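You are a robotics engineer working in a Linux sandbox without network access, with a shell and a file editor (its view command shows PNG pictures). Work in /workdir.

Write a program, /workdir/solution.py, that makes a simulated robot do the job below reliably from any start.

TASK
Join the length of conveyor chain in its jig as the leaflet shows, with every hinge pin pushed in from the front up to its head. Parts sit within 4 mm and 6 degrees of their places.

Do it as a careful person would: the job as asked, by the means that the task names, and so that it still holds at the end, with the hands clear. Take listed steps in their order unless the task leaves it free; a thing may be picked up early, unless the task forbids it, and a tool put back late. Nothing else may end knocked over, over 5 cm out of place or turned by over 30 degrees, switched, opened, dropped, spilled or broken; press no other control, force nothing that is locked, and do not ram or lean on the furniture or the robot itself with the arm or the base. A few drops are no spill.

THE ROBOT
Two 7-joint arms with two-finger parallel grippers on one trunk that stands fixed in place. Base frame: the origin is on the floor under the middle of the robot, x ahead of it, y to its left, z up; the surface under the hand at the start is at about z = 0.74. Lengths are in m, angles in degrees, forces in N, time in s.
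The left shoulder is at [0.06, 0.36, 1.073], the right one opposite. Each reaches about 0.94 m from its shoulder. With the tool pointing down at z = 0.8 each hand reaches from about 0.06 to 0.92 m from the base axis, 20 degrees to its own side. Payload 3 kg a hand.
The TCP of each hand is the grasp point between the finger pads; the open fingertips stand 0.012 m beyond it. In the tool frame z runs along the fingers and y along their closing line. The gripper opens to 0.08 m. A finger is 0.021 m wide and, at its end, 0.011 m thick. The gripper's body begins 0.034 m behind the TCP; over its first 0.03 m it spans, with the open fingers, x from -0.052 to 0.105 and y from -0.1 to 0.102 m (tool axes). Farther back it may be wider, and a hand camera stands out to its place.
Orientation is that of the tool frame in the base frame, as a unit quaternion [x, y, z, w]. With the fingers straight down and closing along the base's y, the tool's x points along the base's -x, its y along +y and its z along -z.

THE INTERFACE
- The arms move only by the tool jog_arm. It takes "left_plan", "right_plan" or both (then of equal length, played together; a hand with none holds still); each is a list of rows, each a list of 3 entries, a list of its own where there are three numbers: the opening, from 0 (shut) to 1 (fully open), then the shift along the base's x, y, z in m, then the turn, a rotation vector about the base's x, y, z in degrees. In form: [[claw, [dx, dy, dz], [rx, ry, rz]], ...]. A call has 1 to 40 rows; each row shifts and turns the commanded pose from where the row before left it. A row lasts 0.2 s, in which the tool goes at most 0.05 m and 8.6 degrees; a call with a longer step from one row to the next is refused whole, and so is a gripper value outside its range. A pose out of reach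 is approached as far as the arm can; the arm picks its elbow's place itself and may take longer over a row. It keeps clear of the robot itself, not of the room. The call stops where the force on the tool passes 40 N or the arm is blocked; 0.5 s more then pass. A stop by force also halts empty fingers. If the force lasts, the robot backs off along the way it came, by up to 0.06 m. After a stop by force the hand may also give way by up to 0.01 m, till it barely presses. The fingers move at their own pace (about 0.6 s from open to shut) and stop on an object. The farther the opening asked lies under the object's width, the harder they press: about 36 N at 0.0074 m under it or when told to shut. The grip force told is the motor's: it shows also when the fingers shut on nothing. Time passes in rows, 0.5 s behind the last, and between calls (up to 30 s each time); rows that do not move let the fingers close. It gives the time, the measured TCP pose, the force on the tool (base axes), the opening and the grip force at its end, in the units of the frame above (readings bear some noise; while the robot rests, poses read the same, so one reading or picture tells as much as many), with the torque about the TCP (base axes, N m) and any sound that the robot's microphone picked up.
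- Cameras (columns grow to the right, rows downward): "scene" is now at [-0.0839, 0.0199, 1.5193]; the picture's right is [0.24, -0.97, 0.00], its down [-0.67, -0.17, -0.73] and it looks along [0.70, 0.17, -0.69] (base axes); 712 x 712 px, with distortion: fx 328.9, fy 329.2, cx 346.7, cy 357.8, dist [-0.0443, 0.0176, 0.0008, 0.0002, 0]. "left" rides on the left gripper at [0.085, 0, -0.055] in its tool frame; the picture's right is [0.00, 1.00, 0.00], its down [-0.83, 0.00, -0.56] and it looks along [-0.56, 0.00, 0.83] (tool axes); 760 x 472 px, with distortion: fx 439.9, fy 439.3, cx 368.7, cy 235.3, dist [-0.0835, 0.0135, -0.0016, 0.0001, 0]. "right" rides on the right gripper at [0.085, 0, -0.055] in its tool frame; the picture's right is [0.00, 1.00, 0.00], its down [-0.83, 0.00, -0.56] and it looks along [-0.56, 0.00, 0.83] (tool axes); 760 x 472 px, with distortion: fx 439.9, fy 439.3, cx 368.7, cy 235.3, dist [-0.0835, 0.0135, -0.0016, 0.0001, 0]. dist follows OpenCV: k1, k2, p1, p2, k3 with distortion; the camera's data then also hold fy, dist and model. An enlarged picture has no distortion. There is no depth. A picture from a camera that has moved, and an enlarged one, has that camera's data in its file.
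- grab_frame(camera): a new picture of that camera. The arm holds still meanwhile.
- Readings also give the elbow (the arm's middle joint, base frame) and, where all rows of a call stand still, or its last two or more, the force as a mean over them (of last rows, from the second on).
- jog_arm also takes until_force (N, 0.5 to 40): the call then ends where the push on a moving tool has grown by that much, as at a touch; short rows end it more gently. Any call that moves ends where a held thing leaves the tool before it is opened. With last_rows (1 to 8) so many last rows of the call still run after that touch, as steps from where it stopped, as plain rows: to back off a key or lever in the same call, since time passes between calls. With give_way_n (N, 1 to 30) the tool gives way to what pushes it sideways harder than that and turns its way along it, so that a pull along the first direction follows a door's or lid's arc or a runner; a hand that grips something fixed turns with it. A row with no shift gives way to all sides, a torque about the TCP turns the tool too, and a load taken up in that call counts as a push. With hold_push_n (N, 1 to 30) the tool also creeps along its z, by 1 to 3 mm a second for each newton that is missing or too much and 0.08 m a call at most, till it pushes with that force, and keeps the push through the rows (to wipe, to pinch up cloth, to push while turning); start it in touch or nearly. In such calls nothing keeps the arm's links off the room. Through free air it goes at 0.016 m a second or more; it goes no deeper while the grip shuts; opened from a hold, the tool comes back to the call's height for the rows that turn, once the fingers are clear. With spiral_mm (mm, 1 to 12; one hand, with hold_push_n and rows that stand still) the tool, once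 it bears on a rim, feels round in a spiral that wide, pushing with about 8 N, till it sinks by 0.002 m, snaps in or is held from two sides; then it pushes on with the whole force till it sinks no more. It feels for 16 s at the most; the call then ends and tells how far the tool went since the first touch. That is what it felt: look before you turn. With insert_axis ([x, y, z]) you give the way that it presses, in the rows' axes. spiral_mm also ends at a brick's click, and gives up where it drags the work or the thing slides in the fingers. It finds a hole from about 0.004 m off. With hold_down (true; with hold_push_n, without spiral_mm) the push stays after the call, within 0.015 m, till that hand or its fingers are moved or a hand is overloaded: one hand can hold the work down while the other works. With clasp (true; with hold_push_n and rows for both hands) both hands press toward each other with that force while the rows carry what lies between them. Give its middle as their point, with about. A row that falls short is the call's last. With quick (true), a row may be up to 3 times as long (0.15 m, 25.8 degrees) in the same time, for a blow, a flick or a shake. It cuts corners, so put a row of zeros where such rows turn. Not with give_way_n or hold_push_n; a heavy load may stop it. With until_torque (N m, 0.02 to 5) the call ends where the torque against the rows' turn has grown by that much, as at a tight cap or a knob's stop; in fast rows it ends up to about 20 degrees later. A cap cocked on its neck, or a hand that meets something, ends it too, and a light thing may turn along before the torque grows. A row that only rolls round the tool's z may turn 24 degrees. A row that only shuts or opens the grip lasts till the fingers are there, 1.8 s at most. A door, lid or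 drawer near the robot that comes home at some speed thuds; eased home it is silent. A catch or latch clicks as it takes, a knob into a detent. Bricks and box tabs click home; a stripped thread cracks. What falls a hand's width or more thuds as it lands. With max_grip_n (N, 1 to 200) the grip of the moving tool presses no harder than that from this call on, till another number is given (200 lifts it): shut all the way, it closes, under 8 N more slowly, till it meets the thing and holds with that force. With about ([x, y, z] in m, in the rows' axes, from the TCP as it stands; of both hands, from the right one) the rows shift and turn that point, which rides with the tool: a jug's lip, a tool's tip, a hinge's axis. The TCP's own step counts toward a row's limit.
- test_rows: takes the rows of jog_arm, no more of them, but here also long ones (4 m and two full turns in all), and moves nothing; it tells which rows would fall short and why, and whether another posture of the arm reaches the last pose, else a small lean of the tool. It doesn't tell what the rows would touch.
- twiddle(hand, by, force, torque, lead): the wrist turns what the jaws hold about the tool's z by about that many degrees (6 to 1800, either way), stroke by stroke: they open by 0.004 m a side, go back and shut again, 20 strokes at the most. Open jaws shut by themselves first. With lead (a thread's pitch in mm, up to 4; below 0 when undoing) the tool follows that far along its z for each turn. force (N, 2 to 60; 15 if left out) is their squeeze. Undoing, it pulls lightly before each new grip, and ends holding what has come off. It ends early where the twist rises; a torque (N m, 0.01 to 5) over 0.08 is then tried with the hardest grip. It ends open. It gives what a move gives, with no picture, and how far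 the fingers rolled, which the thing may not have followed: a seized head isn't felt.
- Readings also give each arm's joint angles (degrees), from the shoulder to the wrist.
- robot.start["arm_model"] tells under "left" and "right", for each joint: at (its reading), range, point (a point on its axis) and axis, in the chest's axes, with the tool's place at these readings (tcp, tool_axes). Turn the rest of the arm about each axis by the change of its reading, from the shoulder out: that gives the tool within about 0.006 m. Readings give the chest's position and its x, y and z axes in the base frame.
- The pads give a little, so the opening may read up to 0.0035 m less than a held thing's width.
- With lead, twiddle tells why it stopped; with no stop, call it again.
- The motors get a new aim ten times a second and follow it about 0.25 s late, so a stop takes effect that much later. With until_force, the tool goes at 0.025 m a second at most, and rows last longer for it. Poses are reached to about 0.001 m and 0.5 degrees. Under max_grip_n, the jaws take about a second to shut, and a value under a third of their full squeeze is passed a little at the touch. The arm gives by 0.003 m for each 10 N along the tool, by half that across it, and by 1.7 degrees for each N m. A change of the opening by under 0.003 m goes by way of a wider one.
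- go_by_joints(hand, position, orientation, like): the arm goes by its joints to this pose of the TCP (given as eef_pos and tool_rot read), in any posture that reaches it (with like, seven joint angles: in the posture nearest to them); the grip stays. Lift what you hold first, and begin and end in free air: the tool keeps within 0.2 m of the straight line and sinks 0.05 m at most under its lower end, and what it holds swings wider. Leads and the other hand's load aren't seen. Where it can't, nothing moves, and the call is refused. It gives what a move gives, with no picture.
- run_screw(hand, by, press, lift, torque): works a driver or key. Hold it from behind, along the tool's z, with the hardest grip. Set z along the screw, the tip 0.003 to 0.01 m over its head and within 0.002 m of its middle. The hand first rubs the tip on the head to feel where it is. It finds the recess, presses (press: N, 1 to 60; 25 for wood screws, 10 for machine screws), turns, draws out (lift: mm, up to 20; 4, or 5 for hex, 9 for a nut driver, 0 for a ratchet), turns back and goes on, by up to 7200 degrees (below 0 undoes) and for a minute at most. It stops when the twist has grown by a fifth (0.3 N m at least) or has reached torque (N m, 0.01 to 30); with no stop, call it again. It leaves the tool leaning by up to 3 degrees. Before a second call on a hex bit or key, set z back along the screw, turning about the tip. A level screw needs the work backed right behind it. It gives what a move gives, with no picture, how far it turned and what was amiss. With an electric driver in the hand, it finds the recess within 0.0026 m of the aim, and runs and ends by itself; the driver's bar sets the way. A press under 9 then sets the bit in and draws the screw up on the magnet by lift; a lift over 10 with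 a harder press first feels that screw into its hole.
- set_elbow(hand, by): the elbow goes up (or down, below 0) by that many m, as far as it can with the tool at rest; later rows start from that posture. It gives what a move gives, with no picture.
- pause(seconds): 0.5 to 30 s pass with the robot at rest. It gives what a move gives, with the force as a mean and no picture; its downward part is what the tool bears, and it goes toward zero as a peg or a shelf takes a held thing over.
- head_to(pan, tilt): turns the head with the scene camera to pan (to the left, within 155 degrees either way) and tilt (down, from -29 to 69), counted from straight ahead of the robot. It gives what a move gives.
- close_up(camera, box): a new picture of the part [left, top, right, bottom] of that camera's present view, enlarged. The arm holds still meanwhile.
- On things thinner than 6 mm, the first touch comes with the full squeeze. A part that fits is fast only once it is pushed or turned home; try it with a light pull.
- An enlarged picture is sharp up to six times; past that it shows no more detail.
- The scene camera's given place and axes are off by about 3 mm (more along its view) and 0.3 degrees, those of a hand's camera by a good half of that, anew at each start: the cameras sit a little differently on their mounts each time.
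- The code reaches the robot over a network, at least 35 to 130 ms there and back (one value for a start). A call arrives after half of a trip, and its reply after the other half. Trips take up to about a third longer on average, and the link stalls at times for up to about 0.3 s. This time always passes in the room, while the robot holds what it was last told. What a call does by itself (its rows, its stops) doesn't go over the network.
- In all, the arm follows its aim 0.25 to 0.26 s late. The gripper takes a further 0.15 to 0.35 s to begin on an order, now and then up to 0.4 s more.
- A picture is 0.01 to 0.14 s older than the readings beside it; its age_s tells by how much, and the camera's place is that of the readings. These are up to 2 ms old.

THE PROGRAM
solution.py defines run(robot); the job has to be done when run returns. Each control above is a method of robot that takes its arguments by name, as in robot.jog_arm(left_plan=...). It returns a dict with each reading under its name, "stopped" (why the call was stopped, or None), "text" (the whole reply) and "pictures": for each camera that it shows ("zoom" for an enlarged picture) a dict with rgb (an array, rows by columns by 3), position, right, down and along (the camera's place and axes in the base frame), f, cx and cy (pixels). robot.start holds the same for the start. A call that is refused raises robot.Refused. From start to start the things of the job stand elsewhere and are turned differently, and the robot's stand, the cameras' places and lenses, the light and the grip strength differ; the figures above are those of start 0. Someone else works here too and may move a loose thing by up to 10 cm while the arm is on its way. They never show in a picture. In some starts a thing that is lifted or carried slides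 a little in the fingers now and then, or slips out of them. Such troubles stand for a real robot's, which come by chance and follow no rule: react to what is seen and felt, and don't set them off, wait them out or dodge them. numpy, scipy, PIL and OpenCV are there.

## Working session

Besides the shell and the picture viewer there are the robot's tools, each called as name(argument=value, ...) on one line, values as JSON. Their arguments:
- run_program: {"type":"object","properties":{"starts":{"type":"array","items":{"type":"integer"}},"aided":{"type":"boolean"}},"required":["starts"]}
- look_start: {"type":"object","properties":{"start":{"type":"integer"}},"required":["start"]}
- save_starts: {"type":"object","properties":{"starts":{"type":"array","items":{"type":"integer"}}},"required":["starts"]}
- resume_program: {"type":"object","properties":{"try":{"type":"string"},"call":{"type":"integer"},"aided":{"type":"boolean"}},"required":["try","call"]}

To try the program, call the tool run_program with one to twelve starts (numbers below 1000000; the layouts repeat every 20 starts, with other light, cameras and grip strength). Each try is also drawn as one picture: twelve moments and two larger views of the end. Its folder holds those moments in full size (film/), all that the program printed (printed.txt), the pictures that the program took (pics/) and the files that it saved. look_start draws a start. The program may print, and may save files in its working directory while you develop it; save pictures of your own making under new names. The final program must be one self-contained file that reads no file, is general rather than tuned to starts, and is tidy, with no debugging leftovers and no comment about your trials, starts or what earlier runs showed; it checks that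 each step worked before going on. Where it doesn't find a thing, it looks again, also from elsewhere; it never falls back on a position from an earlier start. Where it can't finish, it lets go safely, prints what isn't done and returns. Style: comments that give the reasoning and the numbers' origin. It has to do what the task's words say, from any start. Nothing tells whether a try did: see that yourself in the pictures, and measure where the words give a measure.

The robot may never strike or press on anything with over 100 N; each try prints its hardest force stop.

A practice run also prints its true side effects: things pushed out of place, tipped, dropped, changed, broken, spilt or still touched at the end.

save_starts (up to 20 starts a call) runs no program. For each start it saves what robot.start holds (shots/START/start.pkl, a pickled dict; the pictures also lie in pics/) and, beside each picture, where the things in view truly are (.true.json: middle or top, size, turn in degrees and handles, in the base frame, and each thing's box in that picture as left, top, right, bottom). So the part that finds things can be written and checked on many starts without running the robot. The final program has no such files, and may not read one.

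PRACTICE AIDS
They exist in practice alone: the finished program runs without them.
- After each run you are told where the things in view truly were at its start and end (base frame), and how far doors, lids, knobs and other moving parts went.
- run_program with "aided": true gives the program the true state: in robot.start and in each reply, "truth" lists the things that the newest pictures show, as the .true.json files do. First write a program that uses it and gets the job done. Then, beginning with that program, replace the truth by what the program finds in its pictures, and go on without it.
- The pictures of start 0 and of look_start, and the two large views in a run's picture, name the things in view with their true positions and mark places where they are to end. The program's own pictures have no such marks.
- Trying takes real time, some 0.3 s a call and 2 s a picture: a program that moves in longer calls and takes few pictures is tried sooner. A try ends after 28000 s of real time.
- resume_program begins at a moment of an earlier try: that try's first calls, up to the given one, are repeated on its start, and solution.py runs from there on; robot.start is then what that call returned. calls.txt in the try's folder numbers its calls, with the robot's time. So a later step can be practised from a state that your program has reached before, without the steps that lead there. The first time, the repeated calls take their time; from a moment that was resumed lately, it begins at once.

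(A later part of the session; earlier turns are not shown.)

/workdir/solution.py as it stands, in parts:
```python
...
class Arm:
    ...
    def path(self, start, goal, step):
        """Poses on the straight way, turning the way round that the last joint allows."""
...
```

```bash
cd /workdir && cat > dev/endsheet.py <<'E'
import sys,glob,os
from PIL import Image
rows=[]
for d in sys.argv[2:]:
    z=sorted(glob.glob(d+'/pics/*_zoom.png'),key=lambda p:int(os.path.basename(p).split('_')[0]))[-7:]
    ims=[Image.open(p).convert('RGB') for p in z]
    ims=[i.resize((270,int(270*i.height/i.width))) for i in ims]
    rows.append(ims)
H=max(i.height for r in rows for i in r)
S=Image.new('RGB',(270*7,H*len(rows)))
for y,r in enumerate(rows):
    for x,i in enumerate(r): S.paste(i,(270*x,H*y))
S.save(sys.argv[1]); print(S.size)
E
python3 dev/endsheet.py /tmp/end031.png runs/031_start120*; sed -n 1575,1769p solution.py
```

```text
(1890, 1176)
        arm.grip(grip.opening)
        for n in range(len(self.chain) - 1, -1, -2):
            self.look_at_joint(n)

    # ---- pins ----

    def hole(self, jig, joint):
        """The pose of a pin that is home in that joint. Both links lie on the bed, so both tell its height."""
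        tongue, fork = self.chain[joint - 1:joint + 1]
        return jig @ shift(z=(tongue[2, 3] - fork[2, 3]) / 2) @ fork @ FORK_HOLE

    def add_pin(self, joint):
        if joint not in self.threaded:
            self.fetch(PIN, [(T, HAND + fingers(17)) for T in self.way_in(PIN, grips(PIN)[0], joint)])
            load = self.carried
            depth = self.thread_pin(joint)
            self.threaded.add(joint)
            self.let_go()
            self.press_pin(load.arm, load.grip, joint, depth, 9)
        self.seat_pin(joint)

    def thread_pin(self, joint):
        """Pushes the carried pin in as far as it goes in the fingers. Gives how far its head then stands off."""
        arm = self.carried.arm
        self.travel(arm, self.carried.tool(self.hole(arm.jig, joint) @ shift(0, 3, 52)))
        view = arm.look(apply(self.hole(arm.jig, joint), corners((-62, 62), (-15, 70), (0, 55))))
        pin = [(self.see_held(view), PIN.solids)]
        self.see_links(arm, view, (joint - 1, joint), pin)
        if abs(self.gaps[joint]) > 2.5:
            raise Trouble('the holes of the joint do not meet')
        held, hole = self.carried.pose, self.hole(arm.jig, joint)

        def tool(depth, across=0.0, up=0.0):
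            return hole @ shift(across, depth, up) @ inv(held)

        def depth():
            return offset(hole, arm.pose @ held)[1]

        bodies = [(arm.jig, JIG_BODY), *self.chain_bodies(arm.jig)]
        # Short of home: fingers that touch the link would drag the chain along as they open.
        deepest = next((d for d in (-3, -8, -16, -24) if gap([(tool(d), HAND)], bodies) > 0), None)
        if deepest is None:
            raise Trouble('the pin sits badly in the fingers')
        start = -PIN_LENGTH - 3
        arm.move(tool(start - 3, 0, 52), tool(start - 3, 0, 25))
        try:
            # The pointed tip finds the hole from 2 mm off. Taps of 2.5 N don't tip the pin in the fingers,
            # and its height is what one picture shows least well.
            for spot in ((0, 0), (0, -2.2), (0, 2.2), (-2.2, 0), (2.2, 0), (0, -4.4), (0, 4.4)):
                if arm.settle(tool(start, *spot), 0.6, 5, hole[:3, [0, 2]].T):
                    raise Trouble('the hand met something in front of the jig')
                arm.creep(tool(start + 10, *spot), 2.5, 1.0)
                if depth() > -PIN_LENGTH + 2.7:
                    arm.creep(tool(deepest, *spot), 6, 1.55)
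                # Held up at the tongue: the pin drags the loose fork to and fro till the holes meet.
                for drag in (-1.8, 1.8):
                    if -PIN_LENGTH + 10 < depth() < -28:
                        arm.creep(tool(depth() - 2, spot[0] + drag, spot[1]), 8, 1.0)
                        arm.creep(tool(deepest, spot[0] + drag / 2, spot[1]), 6, 1.55)
                if depth() > -28:
                    return depth()
                arm.move(tool(start, *spot), step=5)
            raise Trouble('the pin does not go into its hole')
        except Trouble:     # lifting a pin that is partly in would lift the chain
            arm.move(shift(*hole[:3, 1] * (start - 3 - depth())) @ arm.aim, step=5)
            raise

    def press_pin(self, arm, grip, joint, depth, force):
        """Pushes on the head with the shut fingertips."""
        hole = self.hole(arm.jig, joint)
        behind = hole @ shift(y=min(depth, 0) - HEAD_LENGTH - 4) @ grip.tool
        if norm(offset(arm.aim, behind)[:3]) < 25:
            arm.move(behind, step=8)
        else:
            self.travel(arm, shift(z=15) @ behind)
            if arm.creep(behind, 4, 3):
                raise Trouble('the hand met something in front of the jig')
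        arm.grip(0)
        arm.feel(hole[:3, 1] * (10 - min(depth, 0)), force, 1.0)
        arm.move(shift(*hole[:3, 1] * -6) @ arm.aim, step=8)

    def seat_pin(self, joint):
        """Looks at the head, and presses harder as long as it stands off the link."""
        self.pinned.discard(joint)
        for force in (12, 18, 28, None):
            depth = self.see_head(joint)
            if depth is None:
                raise Trouble('the pin is not in its hole')
            if depth > (-0.6 if force else -1.0):       # the tongue's side play alone is 1 mm
                self.pinned.add(joint)
                return
            if force:
                self.press_pin(*self.hand_for(PIN, joint), joint, depth, force)
        raise Trouble('the pin does not go home')

    def see_head(self, joint):
        """How far the head of the pin in that joint stands off the link (below 0); None if there is no pin."""
        ys, red = np.arange(-1.5, -66, -0.5), True
        # A pin that has fallen on the table may line up with the hole as seen from one place, but not from two.
        for aside in (0, 45 if joint < len(CHAIN) / 2 else -45):
            arm, view = self.look_at_joint(joint, aside)
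            hole = self.hole(arm.jig, joint)
            axis = view.project(apply(hole, corners((0,), ys)))
            red = red & (view.sample(coloured(view, 'red', 0.25).astype(np.float32), axis) > 0.5)
            if red[:10].mean() < 0.5:
                self.threaded.discard(joint)
                return None
            guesses = [hole @ shift(y=end + HEAD_LENGTH) for end in ys[red & ~np.append(red[1:], False)]]
            T, match = best_fit(view, PIN, guesses, (1, 3, 0.3, 0.3, 0.01, 0.5), others=self.chain_bodies(arm.jig))
            if match > 0.58:
                break
        self.threaded.add(joint)
        return offset(hole, T if match > 0.4 else guesses[-1])[1]

    # ---- the whole ----

    def put_away(self):
        """Leaves what a hand still holds in a safe place."""
        load = self.carried
        if load and load.arm.width > load.grip.widths[0]:
            spot = None if self.racked(load.thing) else self.free_spot(load.arm, load.thing, load.grip)
            self.put_down(load.thing.pose if spot is None else spot)
        elif load:
            self.lost_at.append(load.arm.pose)
        self.carried = None

    def recover(self, step):
        """At the start and after a mishap: empties the hand, finds all that the chain still needs, and checks the
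        links that no pin holds yet."""
        self.put_away()
        if step[0] == 'pin':        # a second pin must never be driven at the first
            self.see_head(step[1])
        self.survey()
        for part in (PLAIN, FLIGHT, PIN):
            if self.missing(part):
                self.search(part)
        self.doubted = []
        for slot in range(len(self.chain) - 1, max(self.threaded, default=-1), -2):
            self.look_at_joint(slot)

    def undone(self):
        return [(kind, n) for kind, n in STEPS if (n >= len(self.chain) if kind == 'link' else n not in self.pinned)]

    def do(self):
        failures, shaken = collections.Counter(), True
        while max(failures.values(), default=0) < 8:
            step = (self.undone() or [('check', 0)])[0]
            try:
                if shaken:
                    self.recover(step)
                    shaken = False
                for arm in self.arms:
                    if arm.twisted:
                        self.park(arm)
                for _ in range(3):
                    if self.astray():
                        self.set_right()
                if step[0] == 'link':
                    self.add_link(step[1])
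                elif step[0] == 'pin':
                    self.add_pin(step[1])
                else:
                    for joint in sorted(self.pinned, reverse=True):
                        self.seat_pin(joint)
                    if not self.astray():
                        break
                    raise Trouble('the chain lies off its place')
            except Trouble as trouble:
                print(f'{name(step)}: {trouble}')
                failures[step] += 1
                shaken = True

    def leave(self):
        with contextlib.suppress(Trouble):
            self.put_away()
        if self.carried:
            self.let_go()
        for arm in self.arms:
            with contextlib.suppress(Trouble):
                self.park(arm)
        left = [name(step) for step in self.undone()] + [f'link {slot + 1} in its place' for slot, _ in self.astray()]
        print('Not done: ' + ', '.join(left) if left else 'The chain is joined and every pin is home.')


def name(step):
    kind, number = step
    return {'link': f'link {number + 1}', 'pin': f'pin {number}', 'check': 'last look'}[kind]


def run(robot):
    job = Job(robot)
    try:
        job.do()
    finally:
        job.leave()
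```

View /tmp/end031.png

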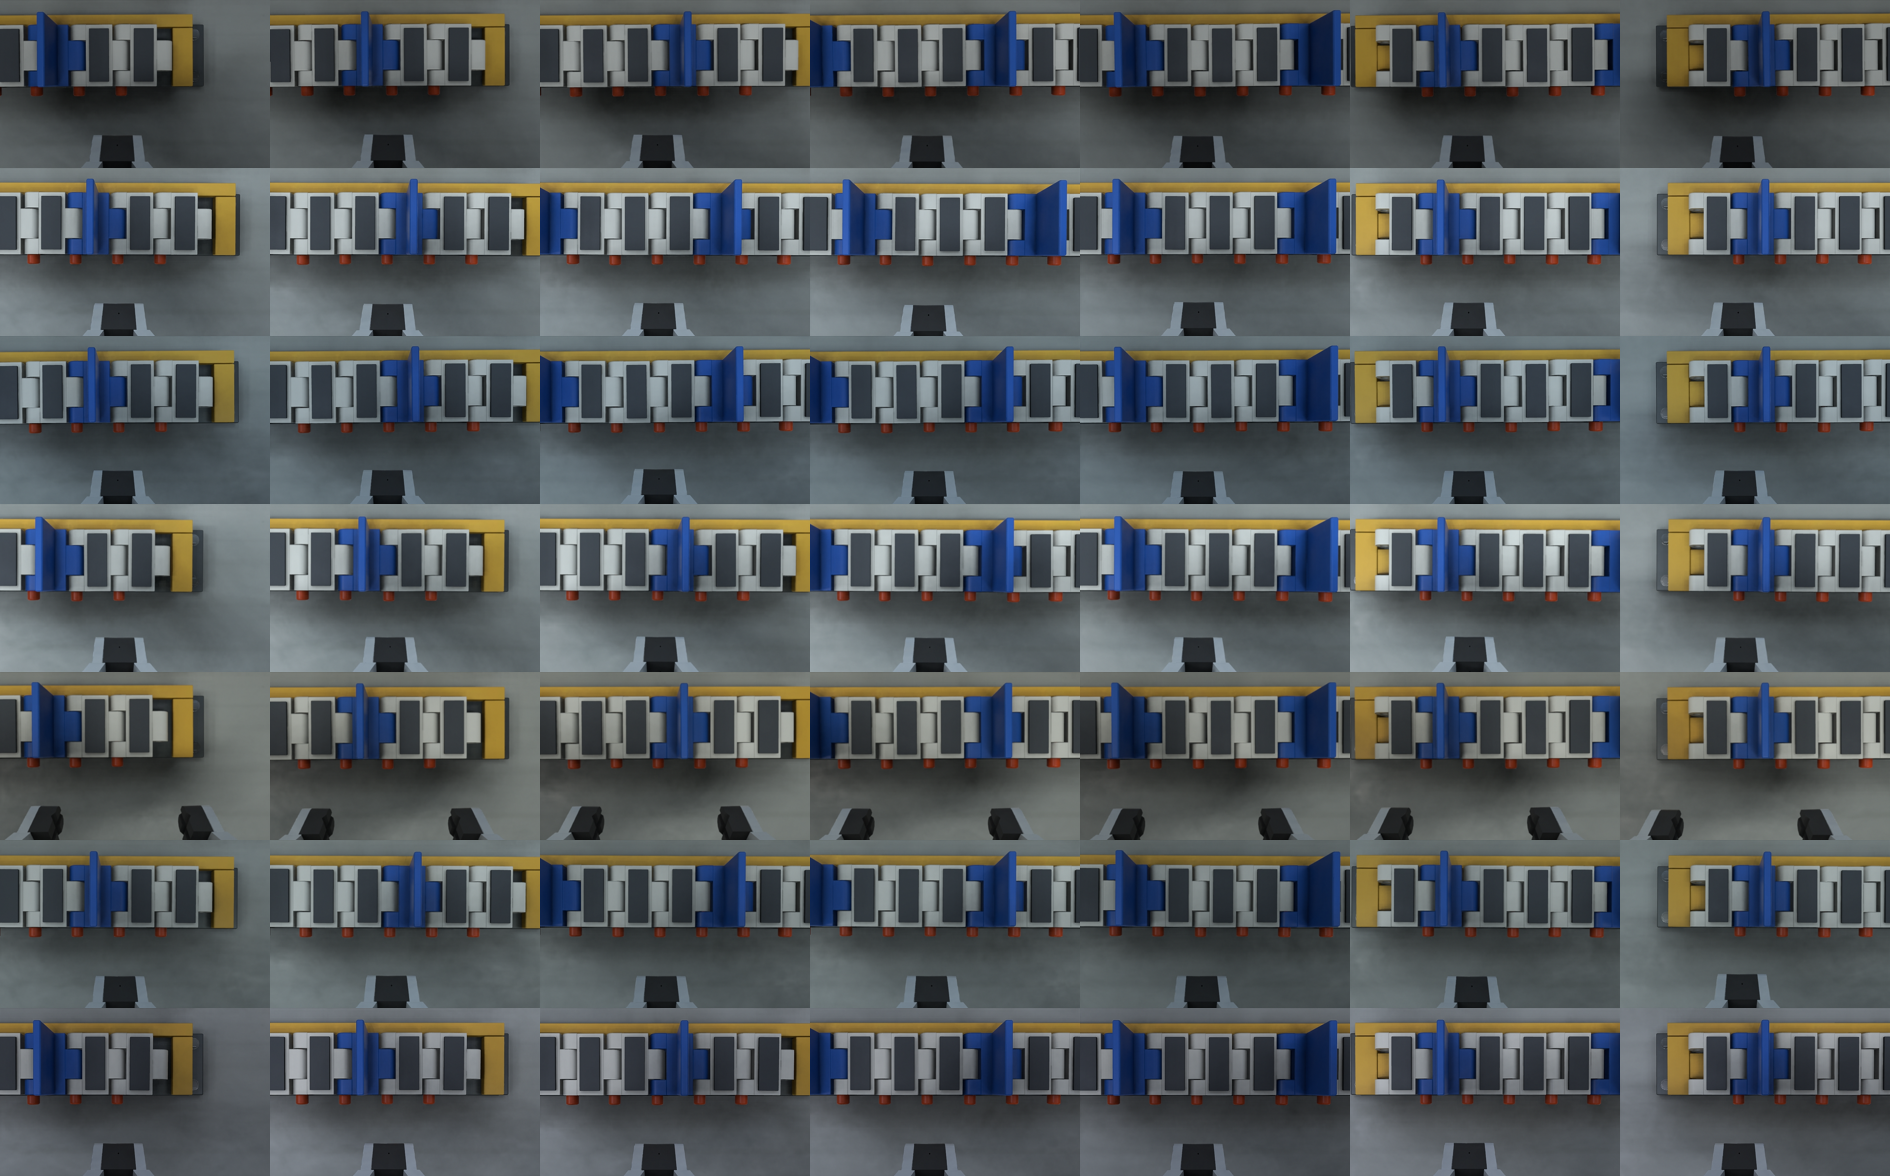

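run_program(starts=[1207,1208,1209,1210,1211,1212,1213])

```text
start 1207: the program ran to its end; ended at 968 s after 467 calls; force stops 0; side effects: none; picture: runs/032_start1207/film.png
truly, at the start (base frame, m): plain link middle [0.602, 0.37, 0.748], turned 174.0 degrees; flight link middle [0.888, 0.348, 0.762], turned -64.0 degrees; plain link middle [0.581, 0.512, 0.748], turned -40.0 degrees; plain link middle [0.793, 0.52, 0.748], turned -131.0 degrees; plain link middle [0.555, 0.124, 0.748], turned 99.0 degrees; flight link middle [0.774, 0.354, 0.762], turned 67.0 degrees; plain link middle [0.574, 0.225, 0.748], turned 18.0 degrees; plain link middle [0.766, 0.068, 0.748], turned -35.0 degrees; hinge pin middle [0.802, -0.061, 0.763], turned -90.0 degrees; hinge pin middle [0.802, -0.091, 0.763], turned -90.0 degrees; hinge pin middle [0.802, -0.119, 0.763], turned -90.0 degrees; hinge pin middle [0.802, -0.151, 0.763], turned -90.0 degrees; hinge pin middle [0.802, -0.179, 0.763], turned -90.0 degrees; hinge pin middle [0.802, -0.211, 0.763], turned -90.0 degrees; hinge pin middle [0.802, -0.239, 0.763], turned -90.0 degrees; chain leaflet middle [0.965, 0.007, 0.873], turned -89.0 degrees
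truly, at the end (base frame, m): plain link middle [0.685, 0.122, 0.778], turned -90.0 degrees; flight link middle [0.685, 0.041, 0.792], turned -90.0 degrees; plain link middle [0.685, 0.081, 0.778], turned -90.0 degrees; plain link middle [0.685, 0.0, 0.778], turned -90.0 degrees; plain link middle [0.685, 0.241, 0.778], turned -90.0 degrees; flight link middle [0.685, 0.202, 0.792], turned -90.0 degrees; plain link middle [0.685, 0.162, 0.778], turned -90.0 degrees; plain link middle [0.685, -0.04, 0.778], turned -91.0 degrees; hinge pin middle [0.68, 0.222, 0.777], turned -90.0 degrees; hinge pin middle [0.68, 0.182, 0.777], turned -90.0 degrees; hinge pin middle [0.679, 0.142, 0.777], turned -90.0 degrees; hinge pin middle [0.679, 0.102, 0.777], turned -90.0 degrees
link 1: the fingers did not close on the part as they should
link 6: the left arm stopped: stopped in row 17 (left hand): the held thing left the tool; the commanded pose is now the measured one
The chain is joined and every pin is home.

start 1208: the program ran to its end; ended at 1150 s after 545 calls; force stops 0; side effects: none; picture: runs/032_start1208/film.png
truly, at the start (base frame, m): plain link middle [0.554, 0.427, 0.748], turned 93.0 degrees; flight link middle [0.739, 0.308, 0.762], turned 135.0 degrees; plain link middle [0.38, 0.488, 0.748], turned 94.0 degrees; plain link middle [0.363, 0.267, 0.748], turned 72.0 degrees; plain link middle [0.573, 0.309, 0.748], turned 94.0 degrees; flight link middle [0.466, 0.391, 0.762], turned 83.0 degrees; plain link middle [0.665, 0.09, 0.748], turned 173.0 degrees; plain link middle [0.398, 0.0, 0.748], turned -82.0 degrees; hinge pin middle [0.602, -0.111, 0.763], turned -90.0 degrees; hinge pin middle [0.602, -0.141, 0.763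], turned -90.0 degrees; hinge pin middle [0.602, -0.169, 0.763], turned -90.0 degrees; hinge pin middle [0.602, -0.201, 0.763], turned -90.0 degrees; hinge pin middle [0.602, -0.229, 0.763], turned -90.0 degrees; hinge pin middle [0.602, -0.261, 0.763], turned -90.0 degrees; hinge pin middle [0.602, -0.289, 0.763], turned -90.0 degrees; chain leaflet middle [0.849, 0.0, 0.873], turned -89.0 degrees
truly, at the end (base frame, m): plain link middle [0.485, 0.112, 0.778], turned -90.0 degrees; flight link middle [0.485, -0.009, 0.792], turned -90.0 degrees; plain link middle [0.485, -0.089, 0.778], turned -90.0 degrees; plain link middle [0.485, -0.049, 0.778], turned -90.0 degrees; plain link middle [0.485, 0.032, 0.778], turned -90.0 degrees; flight link middle [0.485, 0.152, 0.792], turned -90.0 degrees; plain link middle [0.485, 0.072, 0.778], turned -90.0 degrees; plain link middle [0.485, 0.191, 0.778], turned -90.0 degrees; hinge pin middle [0.48, 0.172, 0.777], turned -90.0 degrees; hinge pin middle [0.48, 0.132, 0.777], turned -90.0 degrees; hinge pin middle [0.48, 0.092, 0.777], turned -90.0 degrees; hinge pin middle [0.48, 0.052, 0.777], turned -90.0 degrees
link 4: the left arm stopped: stopped in row 20 (left hand): the held thing left the tool; the commanded pose is now the measured one
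last look: the hand met something in front of the jig
The chain is joined and every pin is home.

start 1209: the program ran to its end; ended at 853 s after 401 calls; force stops 0; side effects: none; picture: runs/032_start1209/film.png
truly, at the start (base frame, m): plain link middle [0.428, 0.333, 0.748], turned 96.0 degrees; flight link middle [0.668, 0.232, 0.762], turned 123.0 degrees; plain link middle [0.599, 0.569, 0.748], turned -28.0 degrees; plain link middle [0.643, 0.059, 0.748], turned -92.0 degrees; plain link middle [0.706, 0.38, 0.748], turned -159.0 degrees; flight link middle [0.517, 0.399, 0.762], turned -141.0 degrees; plain link middle [0.438, 0.237, 0.748], turned 21.0 degrees; plain link middle [0.445, 0.053, 0.748], turned 178.0 degrees; hinge pin middle [0.652, -0.06, 0.763], turned -90.0 degrees; hinge pin middle [0.652, -0.09, 0.763], turned -90.0 degrees; hinge pin middle [0.652, -0.119, 0.763], turned -90.0 degrees; hinge pin middle [0.652, -0.15, 0.763], turned -90.0 degrees; hinge pin middle [0.652, -0.179, 0.763], turned -90.0 degrees; hinge pin middle [0.652, -0.21, 0.763], turned -90.0 degrees; hinge pin middle [0.652, -0.239, 0.763], turned -90.0 degrees; chain leaflet middle [0.843, -0.032, 0.873], turned -85.0 degrees
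truly, at the end (base frame, m): plain link middle [0.535, 0.123, 0.778], turned -90.0 degrees; flight link middle [0.535, 0.043, 0.792], turned -90.0 degrees; plain link middle [0.535, -0.038, 0.778], turned -90.0 degrees; plain link middle [0.535, 0.083, 0.778], turned -90.0 degrees; plain link middle [0.535, 0.163, 0.778], turned -90.0 degrees; flight link middle [0.535, 0.202, 0.792], turned -90.0 degrees; plain link middle [0.535, 0.002, 0.778], turned -90.0 degrees; plain link middle [0.535, 0.242, 0.778], turned -90.0 degrees; hinge pin middle [0.53, 0.222, 0.777], turned -90.0 degrees; hinge pin middle [0.53, 0.182, 0.777], turned -90.0 degrees; hinge pin middle [0.53, 0.143, 0.777], turned -90.0 degrees; hinge pin middle [0.53, 0.103, 0.777], turned -90.0 degrees
link 3: the hand met something on the way down
The chain is joined and every pin is home.

start 1210: the program ran to its end; ended at 886 s after 425 calls; force stops 0; side effects: none; picture: runs/032_start1210/film.png
truly, at the start (base frame, m): plain link middle [0.373, 0.199, 0.748], turned -146.0 degrees; flight link middle [0.688, 0.216, 0.762], turned -106.0 degrees; plain link middle [0.539, 0.312, 0.748], turned -170.0 degrees; plain link middle [0.601, 0.23, 0.748], turned -87.0 degrees; plain link middle [0.627, 0.056, 0.748], turned 21.0 degrees; flight link middle [0.672, 0.38, 0.762], turned 16.0 degrees; plain link middle [0.629, -0.122, 0.748], turned 41.0 degrees; plain link middle [0.353, -0.004, 0.748], turned 63.0 degrees; hinge pin middle [0.602, -0.21, 0.763], turned -90.0 degrees; hinge pin middle [0.602, -0.24, 0.763], turned -90.0 degrees; hinge pin middle [0.602, -0.269, 0.763], turned -90.0 degrees; hinge pin middle [0.602, -0.3, 0.763], turned -90.0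 degrees; hinge pin middle [0.602, -0.329, 0.763], turned -90.0 degrees; hinge pin middle [0.602, -0.36, 0.763], turned -90.0 degrees; hinge pin middle [0.602, -0.389, 0.763], turned -90.0 degrees; chain leaflet middle [0.815, -0.08, 0.873], turned -91.0 degrees
truly, at the end (base frame, m): plain link middle [0.485, 0.013, 0.778], turned -90.0 degrees; flight link middle [0.486, -0.108, 0.792], turned -90.0 degrees; plain link middle [0.485, -0.067, 0.778], turned -90.0 degrees; plain link middle [0.485, -0.149, 0.778], turned -90.0 degrees; plain link middle [0.485, -0.027, 0.778], turned -90.0 degrees; flight link middle [0.485, 0.052, 0.792], turned -90.0 degrees; plain link middle [0.486, -0.189, 0.778], turned -90.0 degrees; plain link middle [0.485, 0.092, 0.778], turned -90.0 degrees; hinge pin middle [0.48, 0.072, 0.777], turned -90.0 degrees; hinge pin middle [0.48, 0.032, 0.777], turned -90.0 degrees; hinge pin middle [0.48, -0.007, 0.777], turned -90.0 degrees; hinge pin middle [0.48, -0.047, 0.777], turned -90.0 degrees
The chain is joined and every pin is home.

start 1211: the program ran to its end; ended at 849 s after 411 calls; force stops 0; side effects: none; picture: runs/032_start1211/film.png
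truly, at the start (base frame, m): plain link middle [0.817, 0.294, 0.748], turned 0.0 degrees; flight link middle [0.757, 0.161, 0.762], turned 37.0 degrees; plain link middle [0.492, 0.214, 0.748], turned 113.0 degrees; plain link middle [0.63, 0.471, 0.748], turned 157.0 degrees; plain link middle [0.539, 0.607, 0.748], turned -143.0 degrees; flight link middle [0.529, 0.324, 0.762], turned -23.0 degrees; plain link middle [0.606, -0.25, 0.748], turned 153.0 degrees; plain link middle [0.511, 0.048, 0.748], turned 145.0 degrees; hinge pin middle [0.752, -0.061, 0.763], turned -90.0 degrees; hinge pin middle [0.752, -0.091, 0.763], turned -90.0 degrees; hinge pin middle [0.752, -0.119, 0.763], turned -90.0 degrees; hinge pin middle [0.752, -0.151, 0.763], turned -90.0 degrees; hinge pin middle [0.752, -0.179, 0.763], turned -90.0 degrees; hinge pin middle [0.752, -0.211, 0.763], turned -90.0 degrees; hinge pin middle [0.752, -0.239, 0.763], turned -90.0 degrees
truly, at the end (base frame, m): plain link middle [0.635, 0.082, 0.778], turned -90.0 degrees; flight link middle [0.635, 0.042, 0.792], turned -90.0 degrees; plain link middle [0.635, 0.002, 0.778], turned -90.0 degrees; plain link middle [0.635, -0.038, 0.778], turned -90.0 degrees; plain link middle [0.635, 0.122, 0.778], turned -90.0 degrees; flight link middle [0.635, 0.201, 0.792], turned -90.0 degrees; plain link middle [0.635, 0.162, 0.778], turned -90.0 degrees; plain link middle [0.635, 0.241, 0.778], turned -90.0 degrees; hinge pin middle [0.63, 0.221, 0.777], turned -90.0 degrees; hinge pin middle [0.63, 0.182, 0.777], turned -90.0 degrees; hinge pin middle [0.63, 0.142, 0.777], turned -90.0 degrees; hinge pin middle [0.63, 0.102, 0.777], turned -90.0 degrees
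The chain is joined and every pin is home.

start 1212: the program ran to its end; ended at 861 s after 411 calls; force stops 0; side effects: none; picture: runs/032_start1212/film.png
truly, at the start (base frame, m): plain link middle [0.485, -0.341, 0.748], turned -6.0 degrees; flight link middle [0.789, -0.341, 0.762], turned 115.0 degrees; plain link middle [0.711, -0.196, 0.748], turned -147.0 degrees; plain link middle [0.79, -0.074, 0.748], turned 101.0 degrees; plain link middle [0.914, -0.307, 0.748], turned 132.0 degrees; flight link middle [0.612, -0.23, 0.762], turned 0.0 degrees; plain link middle [0.701, -0.419, 0.748], turned -163.0 degrees; plain link middle [0.62, -0.498, 0.748], turned 29.0 degrees; hinge pin middle [0.489, -0.645, 0.763], turned -135.0 degrees; hinge pin middle [0.468, -0.667, 0.763], turned -135.0 degrees; hinge pin middle [0.447, -0.687, 0.763], turned -135.0 degrees; hinge pin middle [0.425, -0.709, 0.763], turned -135.0 degrees; hinge pin middle [0.405, -0.729, 0.763], turned -135.0 degrees; hinge pin middle [0.383, -0.751, 0.763], turned -135.0 degrees; hinge pin middle [0.362, -0.772, 0.763], turned -135.0 degrees
truly, at the end (base frame, m): plain link middle [0.62, -0.349, 0.778], turned -135.0 degrees; flight link middle [0.479, -0.491, 0.792], turned -135.0 degrees; plain link middle [0.563, -0.406, 0.778], turned -135.0 degrees; plain link middle [0.535, -0.434, 0.778], turned -135.0 degrees; plain link middle [0.422, -0.547, 0.778], turned -135.0 degrees; flight link middle [0.592, -0.377, 0.792], turned -135.0 degrees; plain link middle [0.45, -0.519, 0.778], turned -135.0 degrees; plain link middle [0.507, -0.462, 0.778], turned -135.0 degrees; hinge pin middle [0.602, -0.36, 0.777], turned -135.0 degrees; hinge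 pin middle [0.574, -0.388, 0.777], turned -135.0 degrees; hinge pin middle [0.545, -0.416, 0.777], turned -135.0 degrees; hinge pin middle [0.517, -0.444, 0.777], turned -135.0 degrees
link 7: the right arm stopped: stopped in row 14 (right hand): the held thing left the tool; the commanded pose is now the measured one
The chain is joined and every pin is home.

start 1213: the program ran to its end; ended at 889 s after 408 calls; force stops 0; side effects: none; picture: runs/032_start1213/film.png
truly, at the start (base frame, m): plain link middle [0.476, 0.34, 0.748], turned 71.0 degrees; flight link middle [0.606, 0.334, 0.762], turned 112.0 degrees; plain link middle [0.416, 0.454, 0.748], turned -74.0 degrees; plain link middle [0.435, 0.178, 0.748], turned 33.0 degrees; plain link middle [0.633, 0.249, 0.748], turned -3.0 degrees; flight link middle [0.846, 0.282, 0.762], turned -30.0 degrees; plain link middle [0.461, 0.032, 0.748], turned 180.0 degrees; plain link middle [0.622, -0.004, 0.748], turned 75.0 degrees; hinge pin middle [0.652, -0.11, 0.763], turned -90.0 degrees; hinge pin middle [0.652, -0.14, 0.763], turned -90.0 degrees; hinge pin middle [0.652, -0.169, 0.763], turned -90.0 degrees; hinge pin middle [0.652, -0.2, 0.763], turned -90.0 degrees; hinge pin middle [0.652, -0.229, 0.763], turned -90.0 degrees; hinge pin middle [0.652, -0.26, 0.763], turned -90.0 degrees; hinge pin middle [0.652, -0.289, 0.763], turned -90.0 degrees; chain leaflet middle [0.872, -0.029, 0.873], turned -88.0 degrees
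truly, at the end (base frame, m): plain link middle [0.535, 0.11, 0.778], turned -90.0 degrees; flight link middle [0.535, 0.15, 0.792], turned -90.0 degrees; plain link middle [0.535, 0.029, 0.778], turned -90.0 degrees; plain link middle [0.535, -0.05, 0.778], turned -90.0 degrees; plain link middle [0.535, 0.07, 0.778], turned -90.0 degrees; flight link middle [0.535, -0.01, 0.792], turned -90.0 degrees; plain link middle [0.535, 0.19, 0.778], turned -89.0 degrees; plain link middle [0.535, -0.09, 0.778], turned -90.0 degrees; hinge pin middle [0.53, 0.17, 0.777], turned -90.0 degrees; hinge pin middle [0.53, 0.13, 0.777], turned -90.0 degrees; hinge pin middle [0.529, 0.09, 0.777], turned -89.0 degrees; hinge pin middle [0.53, 0.05, 0.777], turned -90.0 degrees
The chain is joined and every pin is home.
```

```bash
cd /workdir && python3 dev/endsheet.py /tmp/end032.png runs/032_start12*; tail -125 runs/032_start1208/calls.txt | tr '\n' ';' | cut -c1-3500; ls runs/032_start1208/pics | grep png | tail -50 | tr '\n' ' '
```

```text
(1890, 1176)
421 887.7 s jog_arm;422 888.5 s jog_arm;423 889.3 s jog_arm;424 890.1 s jog_arm;425 891.6 s jog_arm;426 893.0 s jog_arm;427 894.4 s jog_arm;428 896.0 s jog_arm;429 897.2 s jog_arm;430 902.0 s jog_arm;431 902.1 s close_up;432 906.9 s jog_arm;433 907.0 s close_up;434 911.4 s jog_arm;435 911.5 s close_up;436 914.8 s jog_arm;437 914.9 s close_up;438 920.3 s jog_arm;439 924.0 s go_by_joints;440 928.7 s go_by_joints;441 933.1 s jog_arm;442 933.2 s close_up;443 934.9 s jog_arm;444 937.8 s jog_arm;445 939.4 s jog_arm;446 940.2 s jog_arm;447 941.4 s jog_arm;448 945.0 s jog_arm;449 945.1 s close_up;450 949.8 s jog_arm;451 951.6 s jog_arm;452 952.4 s jog_arm;453 955.0 s jog_arm;454 961.4 s jog_arm;455 962.9 s jog_arm;456 964.3 s jog_arm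;457 965.5 s jog_arm;458 969.4 s jog_arm;459 970.5 s jog_arm;460 973.1 s jog_arm;461 973.2 s close_up;462 979.4 s jog_arm;463 979.5 s close_up;464 981.0 s jog_arm;465 984.1 s jog_arm;466 985.7 s jog_arm;467 986.5 s jog_arm;468 987.3 s jog_arm;469 988.1 s jog_arm;470 989.1 s jog_arm;471 992.3 s jog_arm;472 992.4 s close_up;473 995.0 s jog_arm;474 996.8 s jog_arm;475 999.6 s jog_arm;476 1006.1 s jog_arm;477 1007.3 s jog_arm;478 1008.7 s jog_arm;479 1009.9 s jog_arm;480 1013.3 s jog_arm;481 1014.5 s jog_arm;482 1017.1 s jog_arm;483 1017.2 s close_up;484 1017.9 s close_up;485 1019.9 s jog_arm;486 1020.0 s close_up;487 1024.5 s jog_arm;488 1024.6 s close_up;489 1029.4 s jog_arm;490 1031.2 s jog_arm;491 1032.0 s jog_arm;492 1035.0 s jog_arm;493 1036.2 s jog_arm;494 1038.8 s jog_arm;495 1038.9 s close_up;496 1040.8 s jog_arm;497 1040.9 s close_up;498 1044.5 s jog_arm;499 1046.6 s jog_arm;500 1049.2 s jog_arm;501 1049.3 s close_up;502 1052.0 s jog_arm;503 1055.8 s go_by_joints;504 1055.9 s close_up;505 1057.8 s close_up;506 1063.1 s go_by_joints;507 1067.3 s jog_arm;508 1067.4 s close_up;509 1070.8 s jog_arm;510 1072.6 s jog_arm;511 1074.2 s jog_arm;512 1077.2 s jog_arm;513 1078.4 s jog_arm;514 1081.0 s jog_arm;515 1081.1 s close_up;516 1084.5 s jog_arm;517 1084.6 s close_up;518 1086.6 s jog_arm;519 1086.7 s close_up;520 1092.2 s jog_arm;521 1092.2 s close_up;522 1097.8 s jog_arm;523 1097.9 s close_up;524 1103.9 s jog_arm;525 1104.0 s close_up;526 1109.1 s jog_arm;527 1111.1 s jog_arm;528 1111.9 s jog_arm;529 1114.6 s jog_arm;530 1115.8 s jog_arm;531 1118.4 s jog_arm;532 1118.5 s close_up;533 1122.5 s jog_arm;534 1122.6 s close_up;535 1126.5 s jog_arm;536 1126.6 s close_up;537 1132.2 s jog_arm;538 1134.0 s jog_arm;539 1135.1 s jog_arm;540 1137.8 s jog_arm;541 1139.0 s jog_arm;542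 1141.7 s jog_arm;543 1141.8 s close_up;544 1146.3 s jog_arm;545 1150.1 s go_by_joints;
345_zoom.png 354_zoom.png 367_zoom.png 370_zoom.png 377_zoom.png 392_zoom.png 402_zoom.png 404_zoom.png 406_zoom.png 408_zoom.png 419_zoom.png 421_zoom.png 423_zoom.png 425_zoom.png 431_zoom.png 439_zoom.png 452_zoom.png 466_zoom.png 468_zoom.png 470_zoom.png 472_zoom.png 485_zoom.png 487_zoom.png 489_zoom.png 491_zoom.png 496_zoom.png 504_zoom.png 516_zoom.png 518_zoom.png 528_zoom.png 539_zoom.png 540_zoom.png 542_zoom.png 544_zoom.png 551_zoom.png 554_zoom.png 558_zoom.png 561_zoom.png 562_zoom.png 565_zoom.png 572_zoom.png 574_zoom.png 576_zoom.png 578_zoom.png 581_zoom.png 583_zoom.png 590_zoom.png 592_zoom.png 594_zoom.png 601_zoom.png 
```

View /tmp/end032.png

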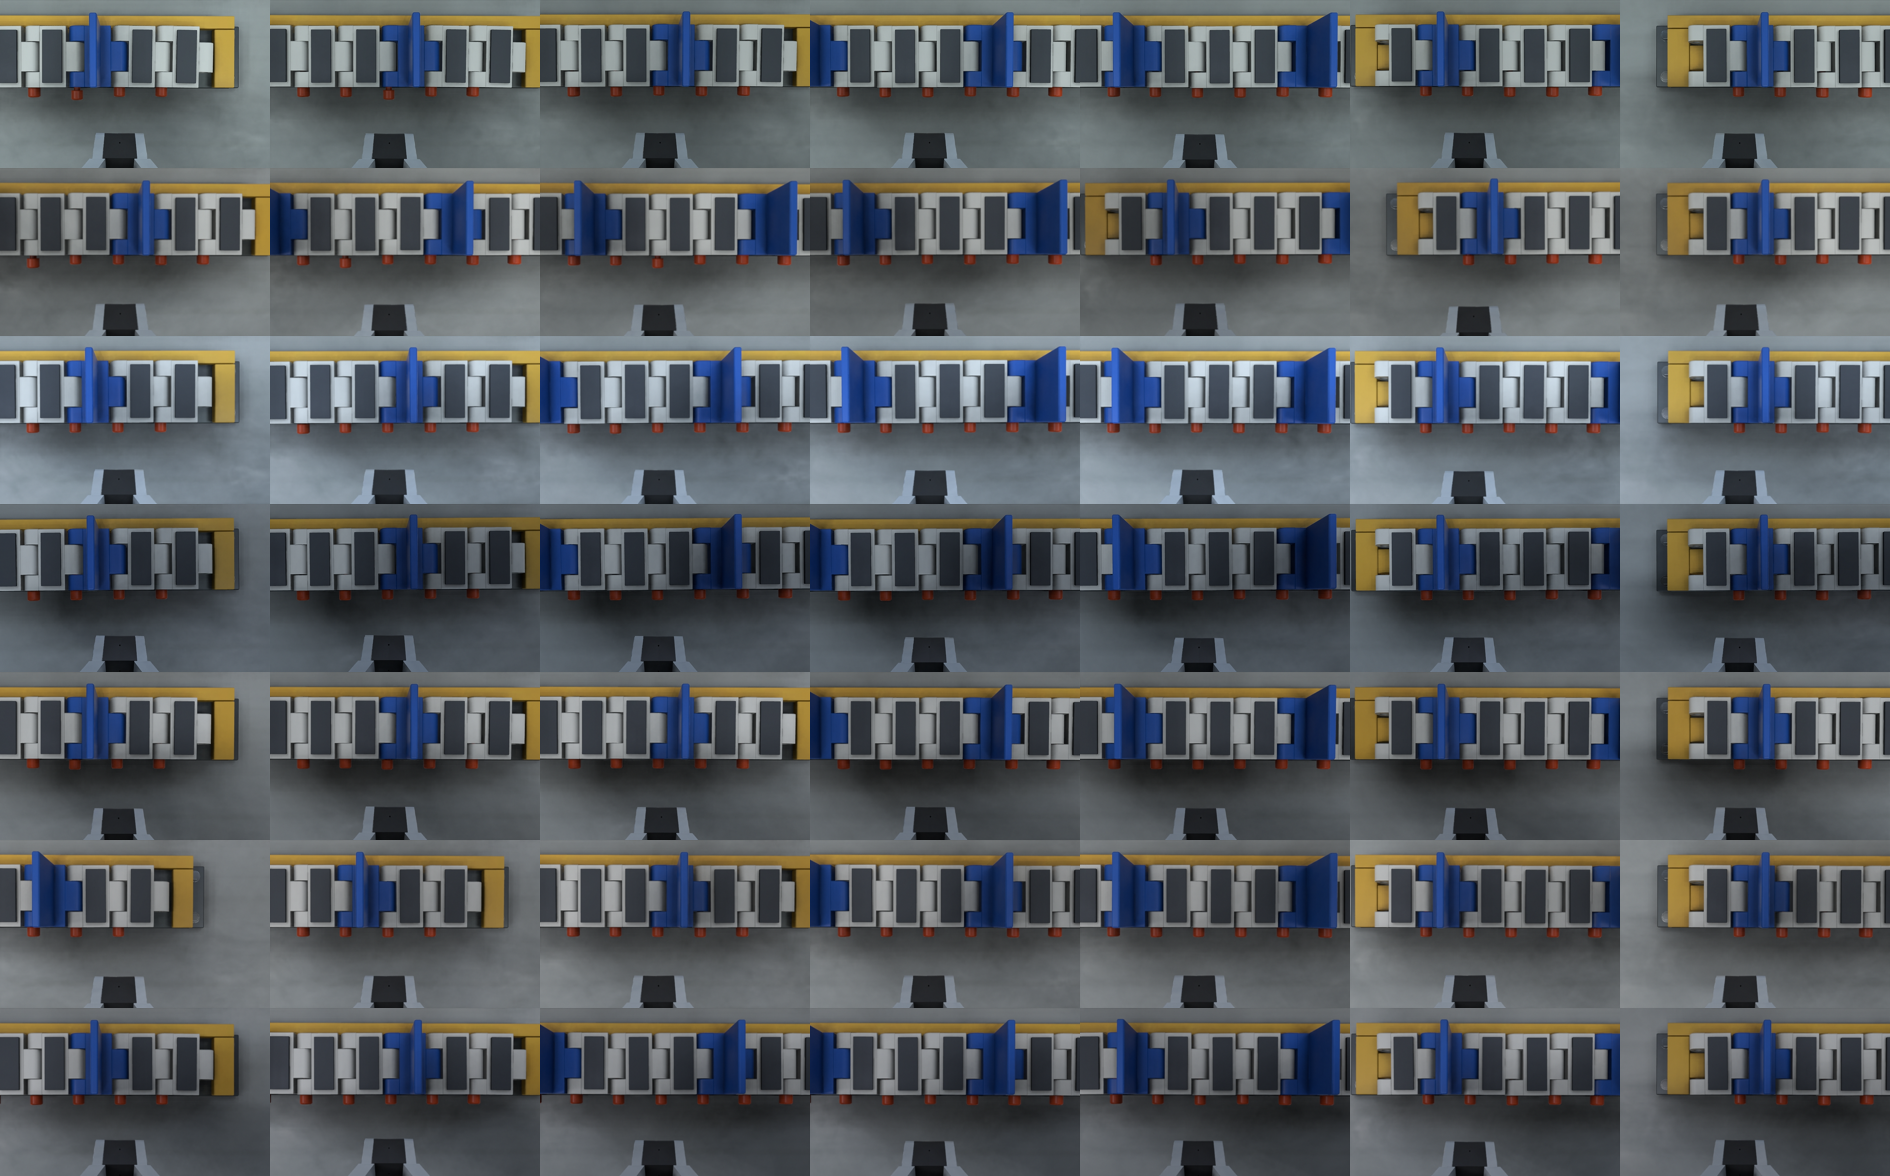

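```bash
cd /workdir && cat > dev/seq.py <<'E'
import sys,glob,os
from PIL import Image, ImageDraw
d=sys.argv[2]; lo=int(sys.argv[3]); hi=int(sys.argv[4])
z=[p for p in sorted(glob.glob(d+'/pics/*_zoom.png'),key=lambda p:int(os.path.basename(p).split('_')[0])) if lo<=int(os.path.basename(p).split('_')[0])<=hi]
W=470;ims=[]
for p in z:
    i=Image.open(p).convert('RGB'); i=i.resize((W,int(W*i.height/i.width)),Image.LANCZOS); i=i.crop((0,0,W,200)); i=i.point(lambda v:min(255,int(255*(v/255)**0.75)))
    ImageDraw.Draw(i).text((3,188),os.path.basename(p),fill=(255,255,0)); ims.append(i)
S=Image.new('RGB',(W*4,200*((len(ims)+3)//4)))
for k,i in enumerate(ims): S.paste(i,(W*(k%4),200*(k//4)))
S.save(sys.argv[1]); print(S.size)
E
python3 dev/seq.py /tmp/s.png runs/032_start1208 485 601
```

```text
(1880, 1600)
```

View /tmp/s.png

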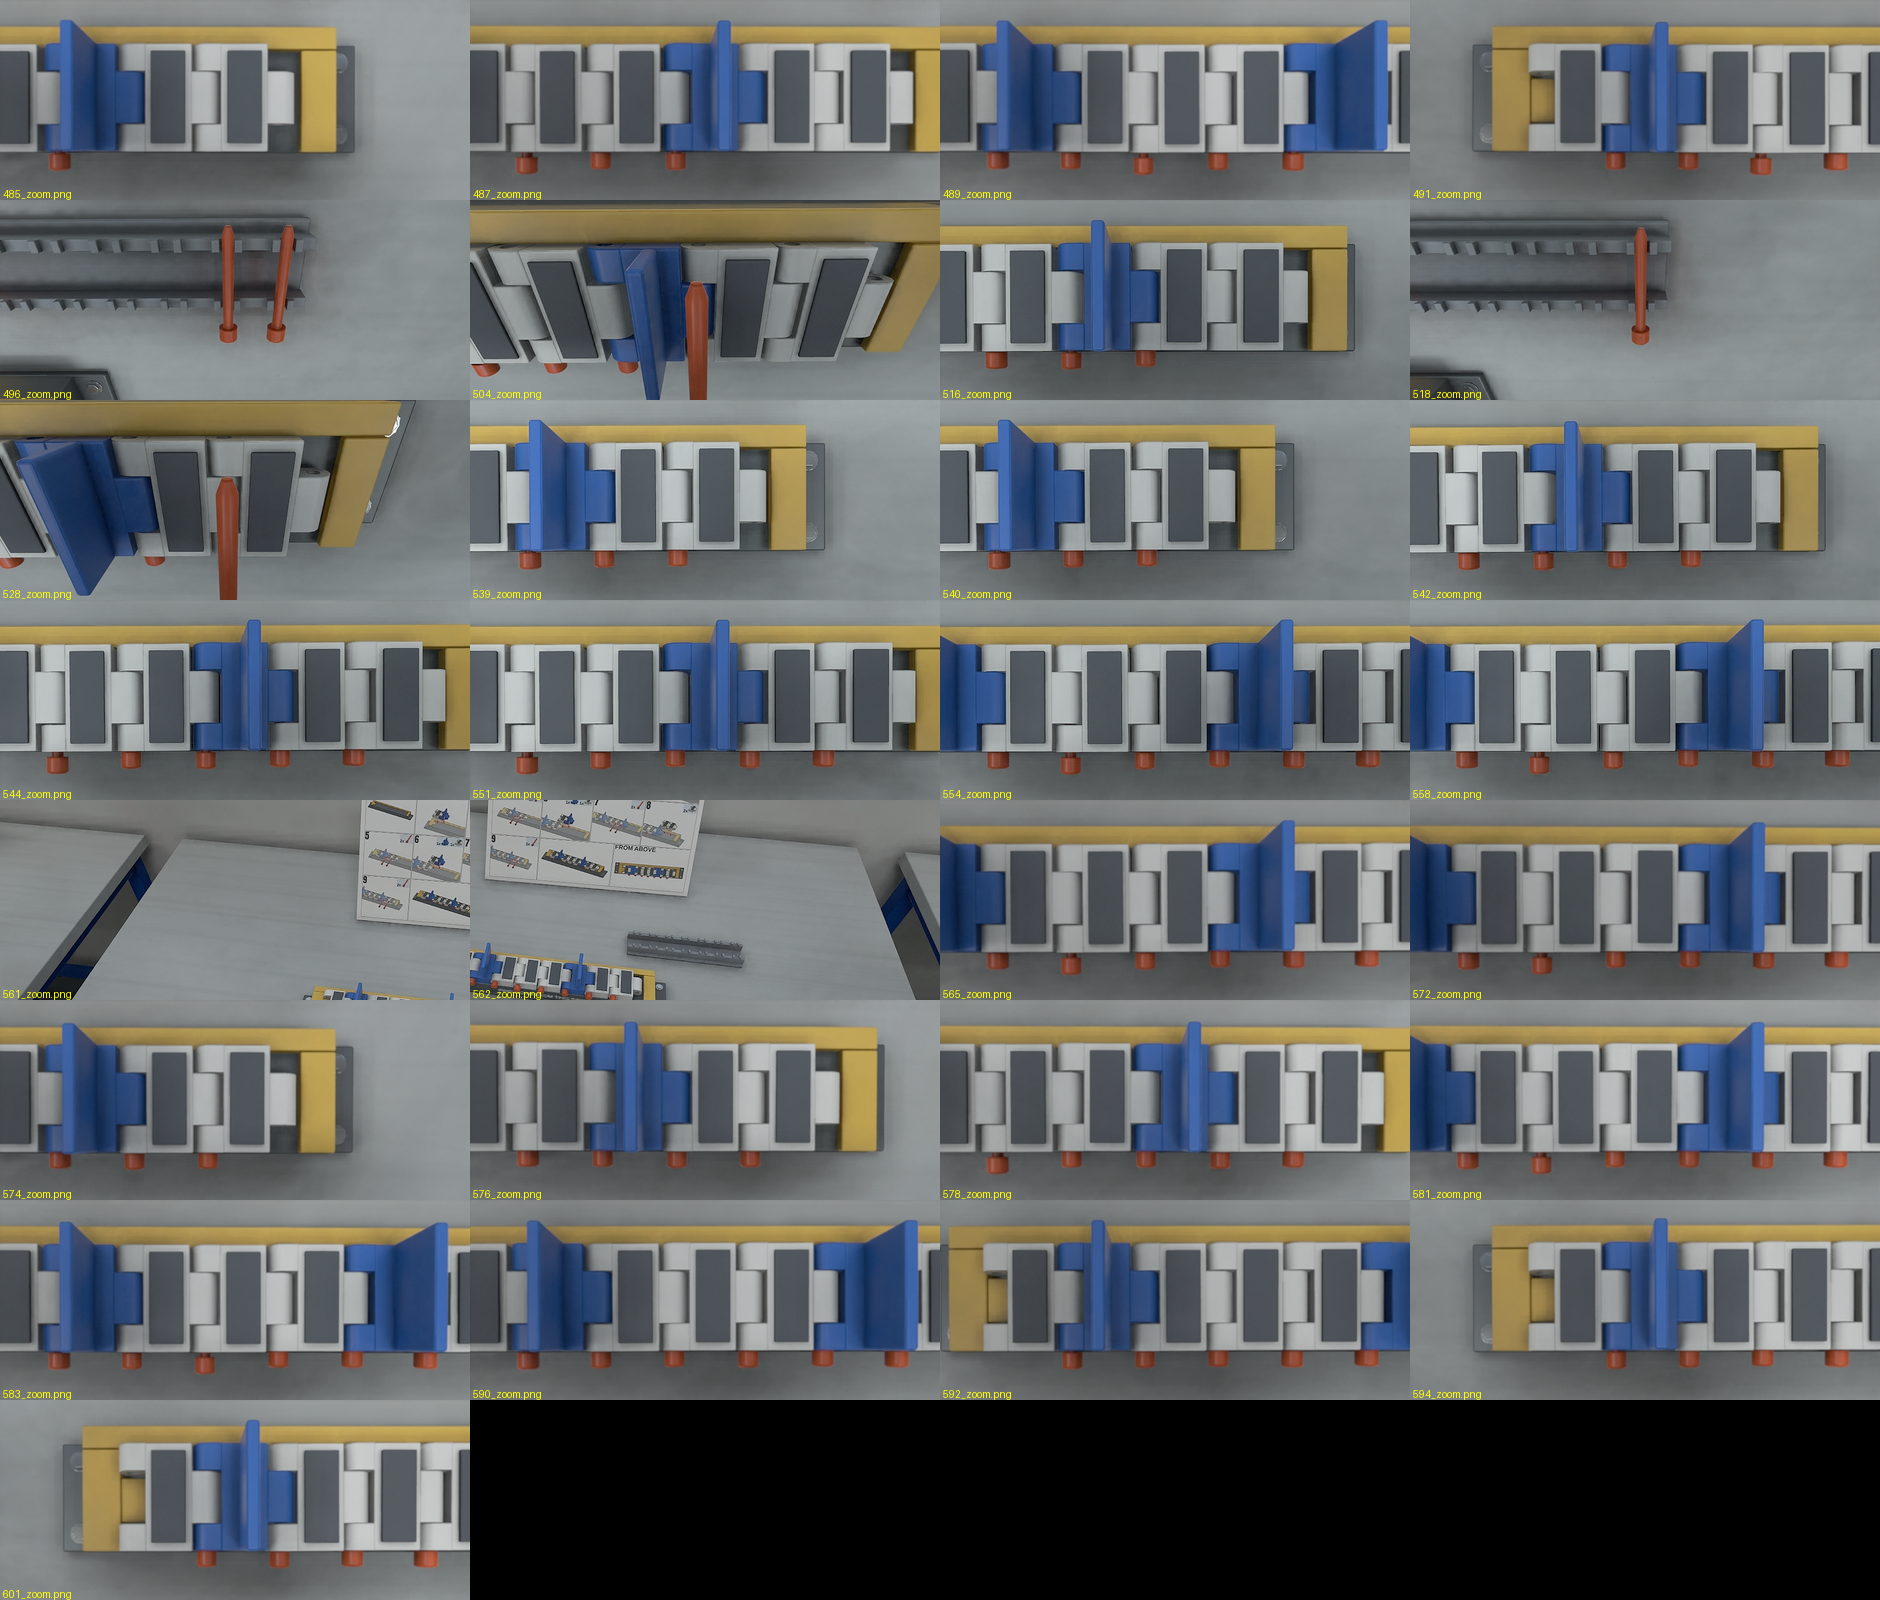

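```bash
cd /workdir && python3 dev/seq.py /tmp/s.png runs/032_start1208 230 487; ls runs/032_start1207/pics | grep png | tail -40 | tr '\n' ' '
```

```text
(1880, 2000)
271_zoom.png 273_zoom.png 287_zoom.png 295_zoom.png 306_zoom.png 312_zoom.png 318_zoom.png 330_zoom.png 332_zoom.png 341_zoom.png 355_zoom.png 360_zoom.png 367_zoom.png 380_zoom.png 394_zoom.png 396_zoom.png 398_zoom.png 400_zoom.png 402_zoom.png 414_zoom.png 423_zoom.png 435_zoom.png 440_zoom.png 446_zoom.png 458_zoom.png 469_zoom.png 471_zoom.png 473_zoom.png 475_zoom.png 477_zoom.png 486_zoom.png 498_zoom.png 499_zoom.png 501_zoom.png 503_zoom.png 510_zoom.png 512_zoom.png 514_zoom.png 516_zoom.png 518_zoom.png 
```

View /tmp/s.png

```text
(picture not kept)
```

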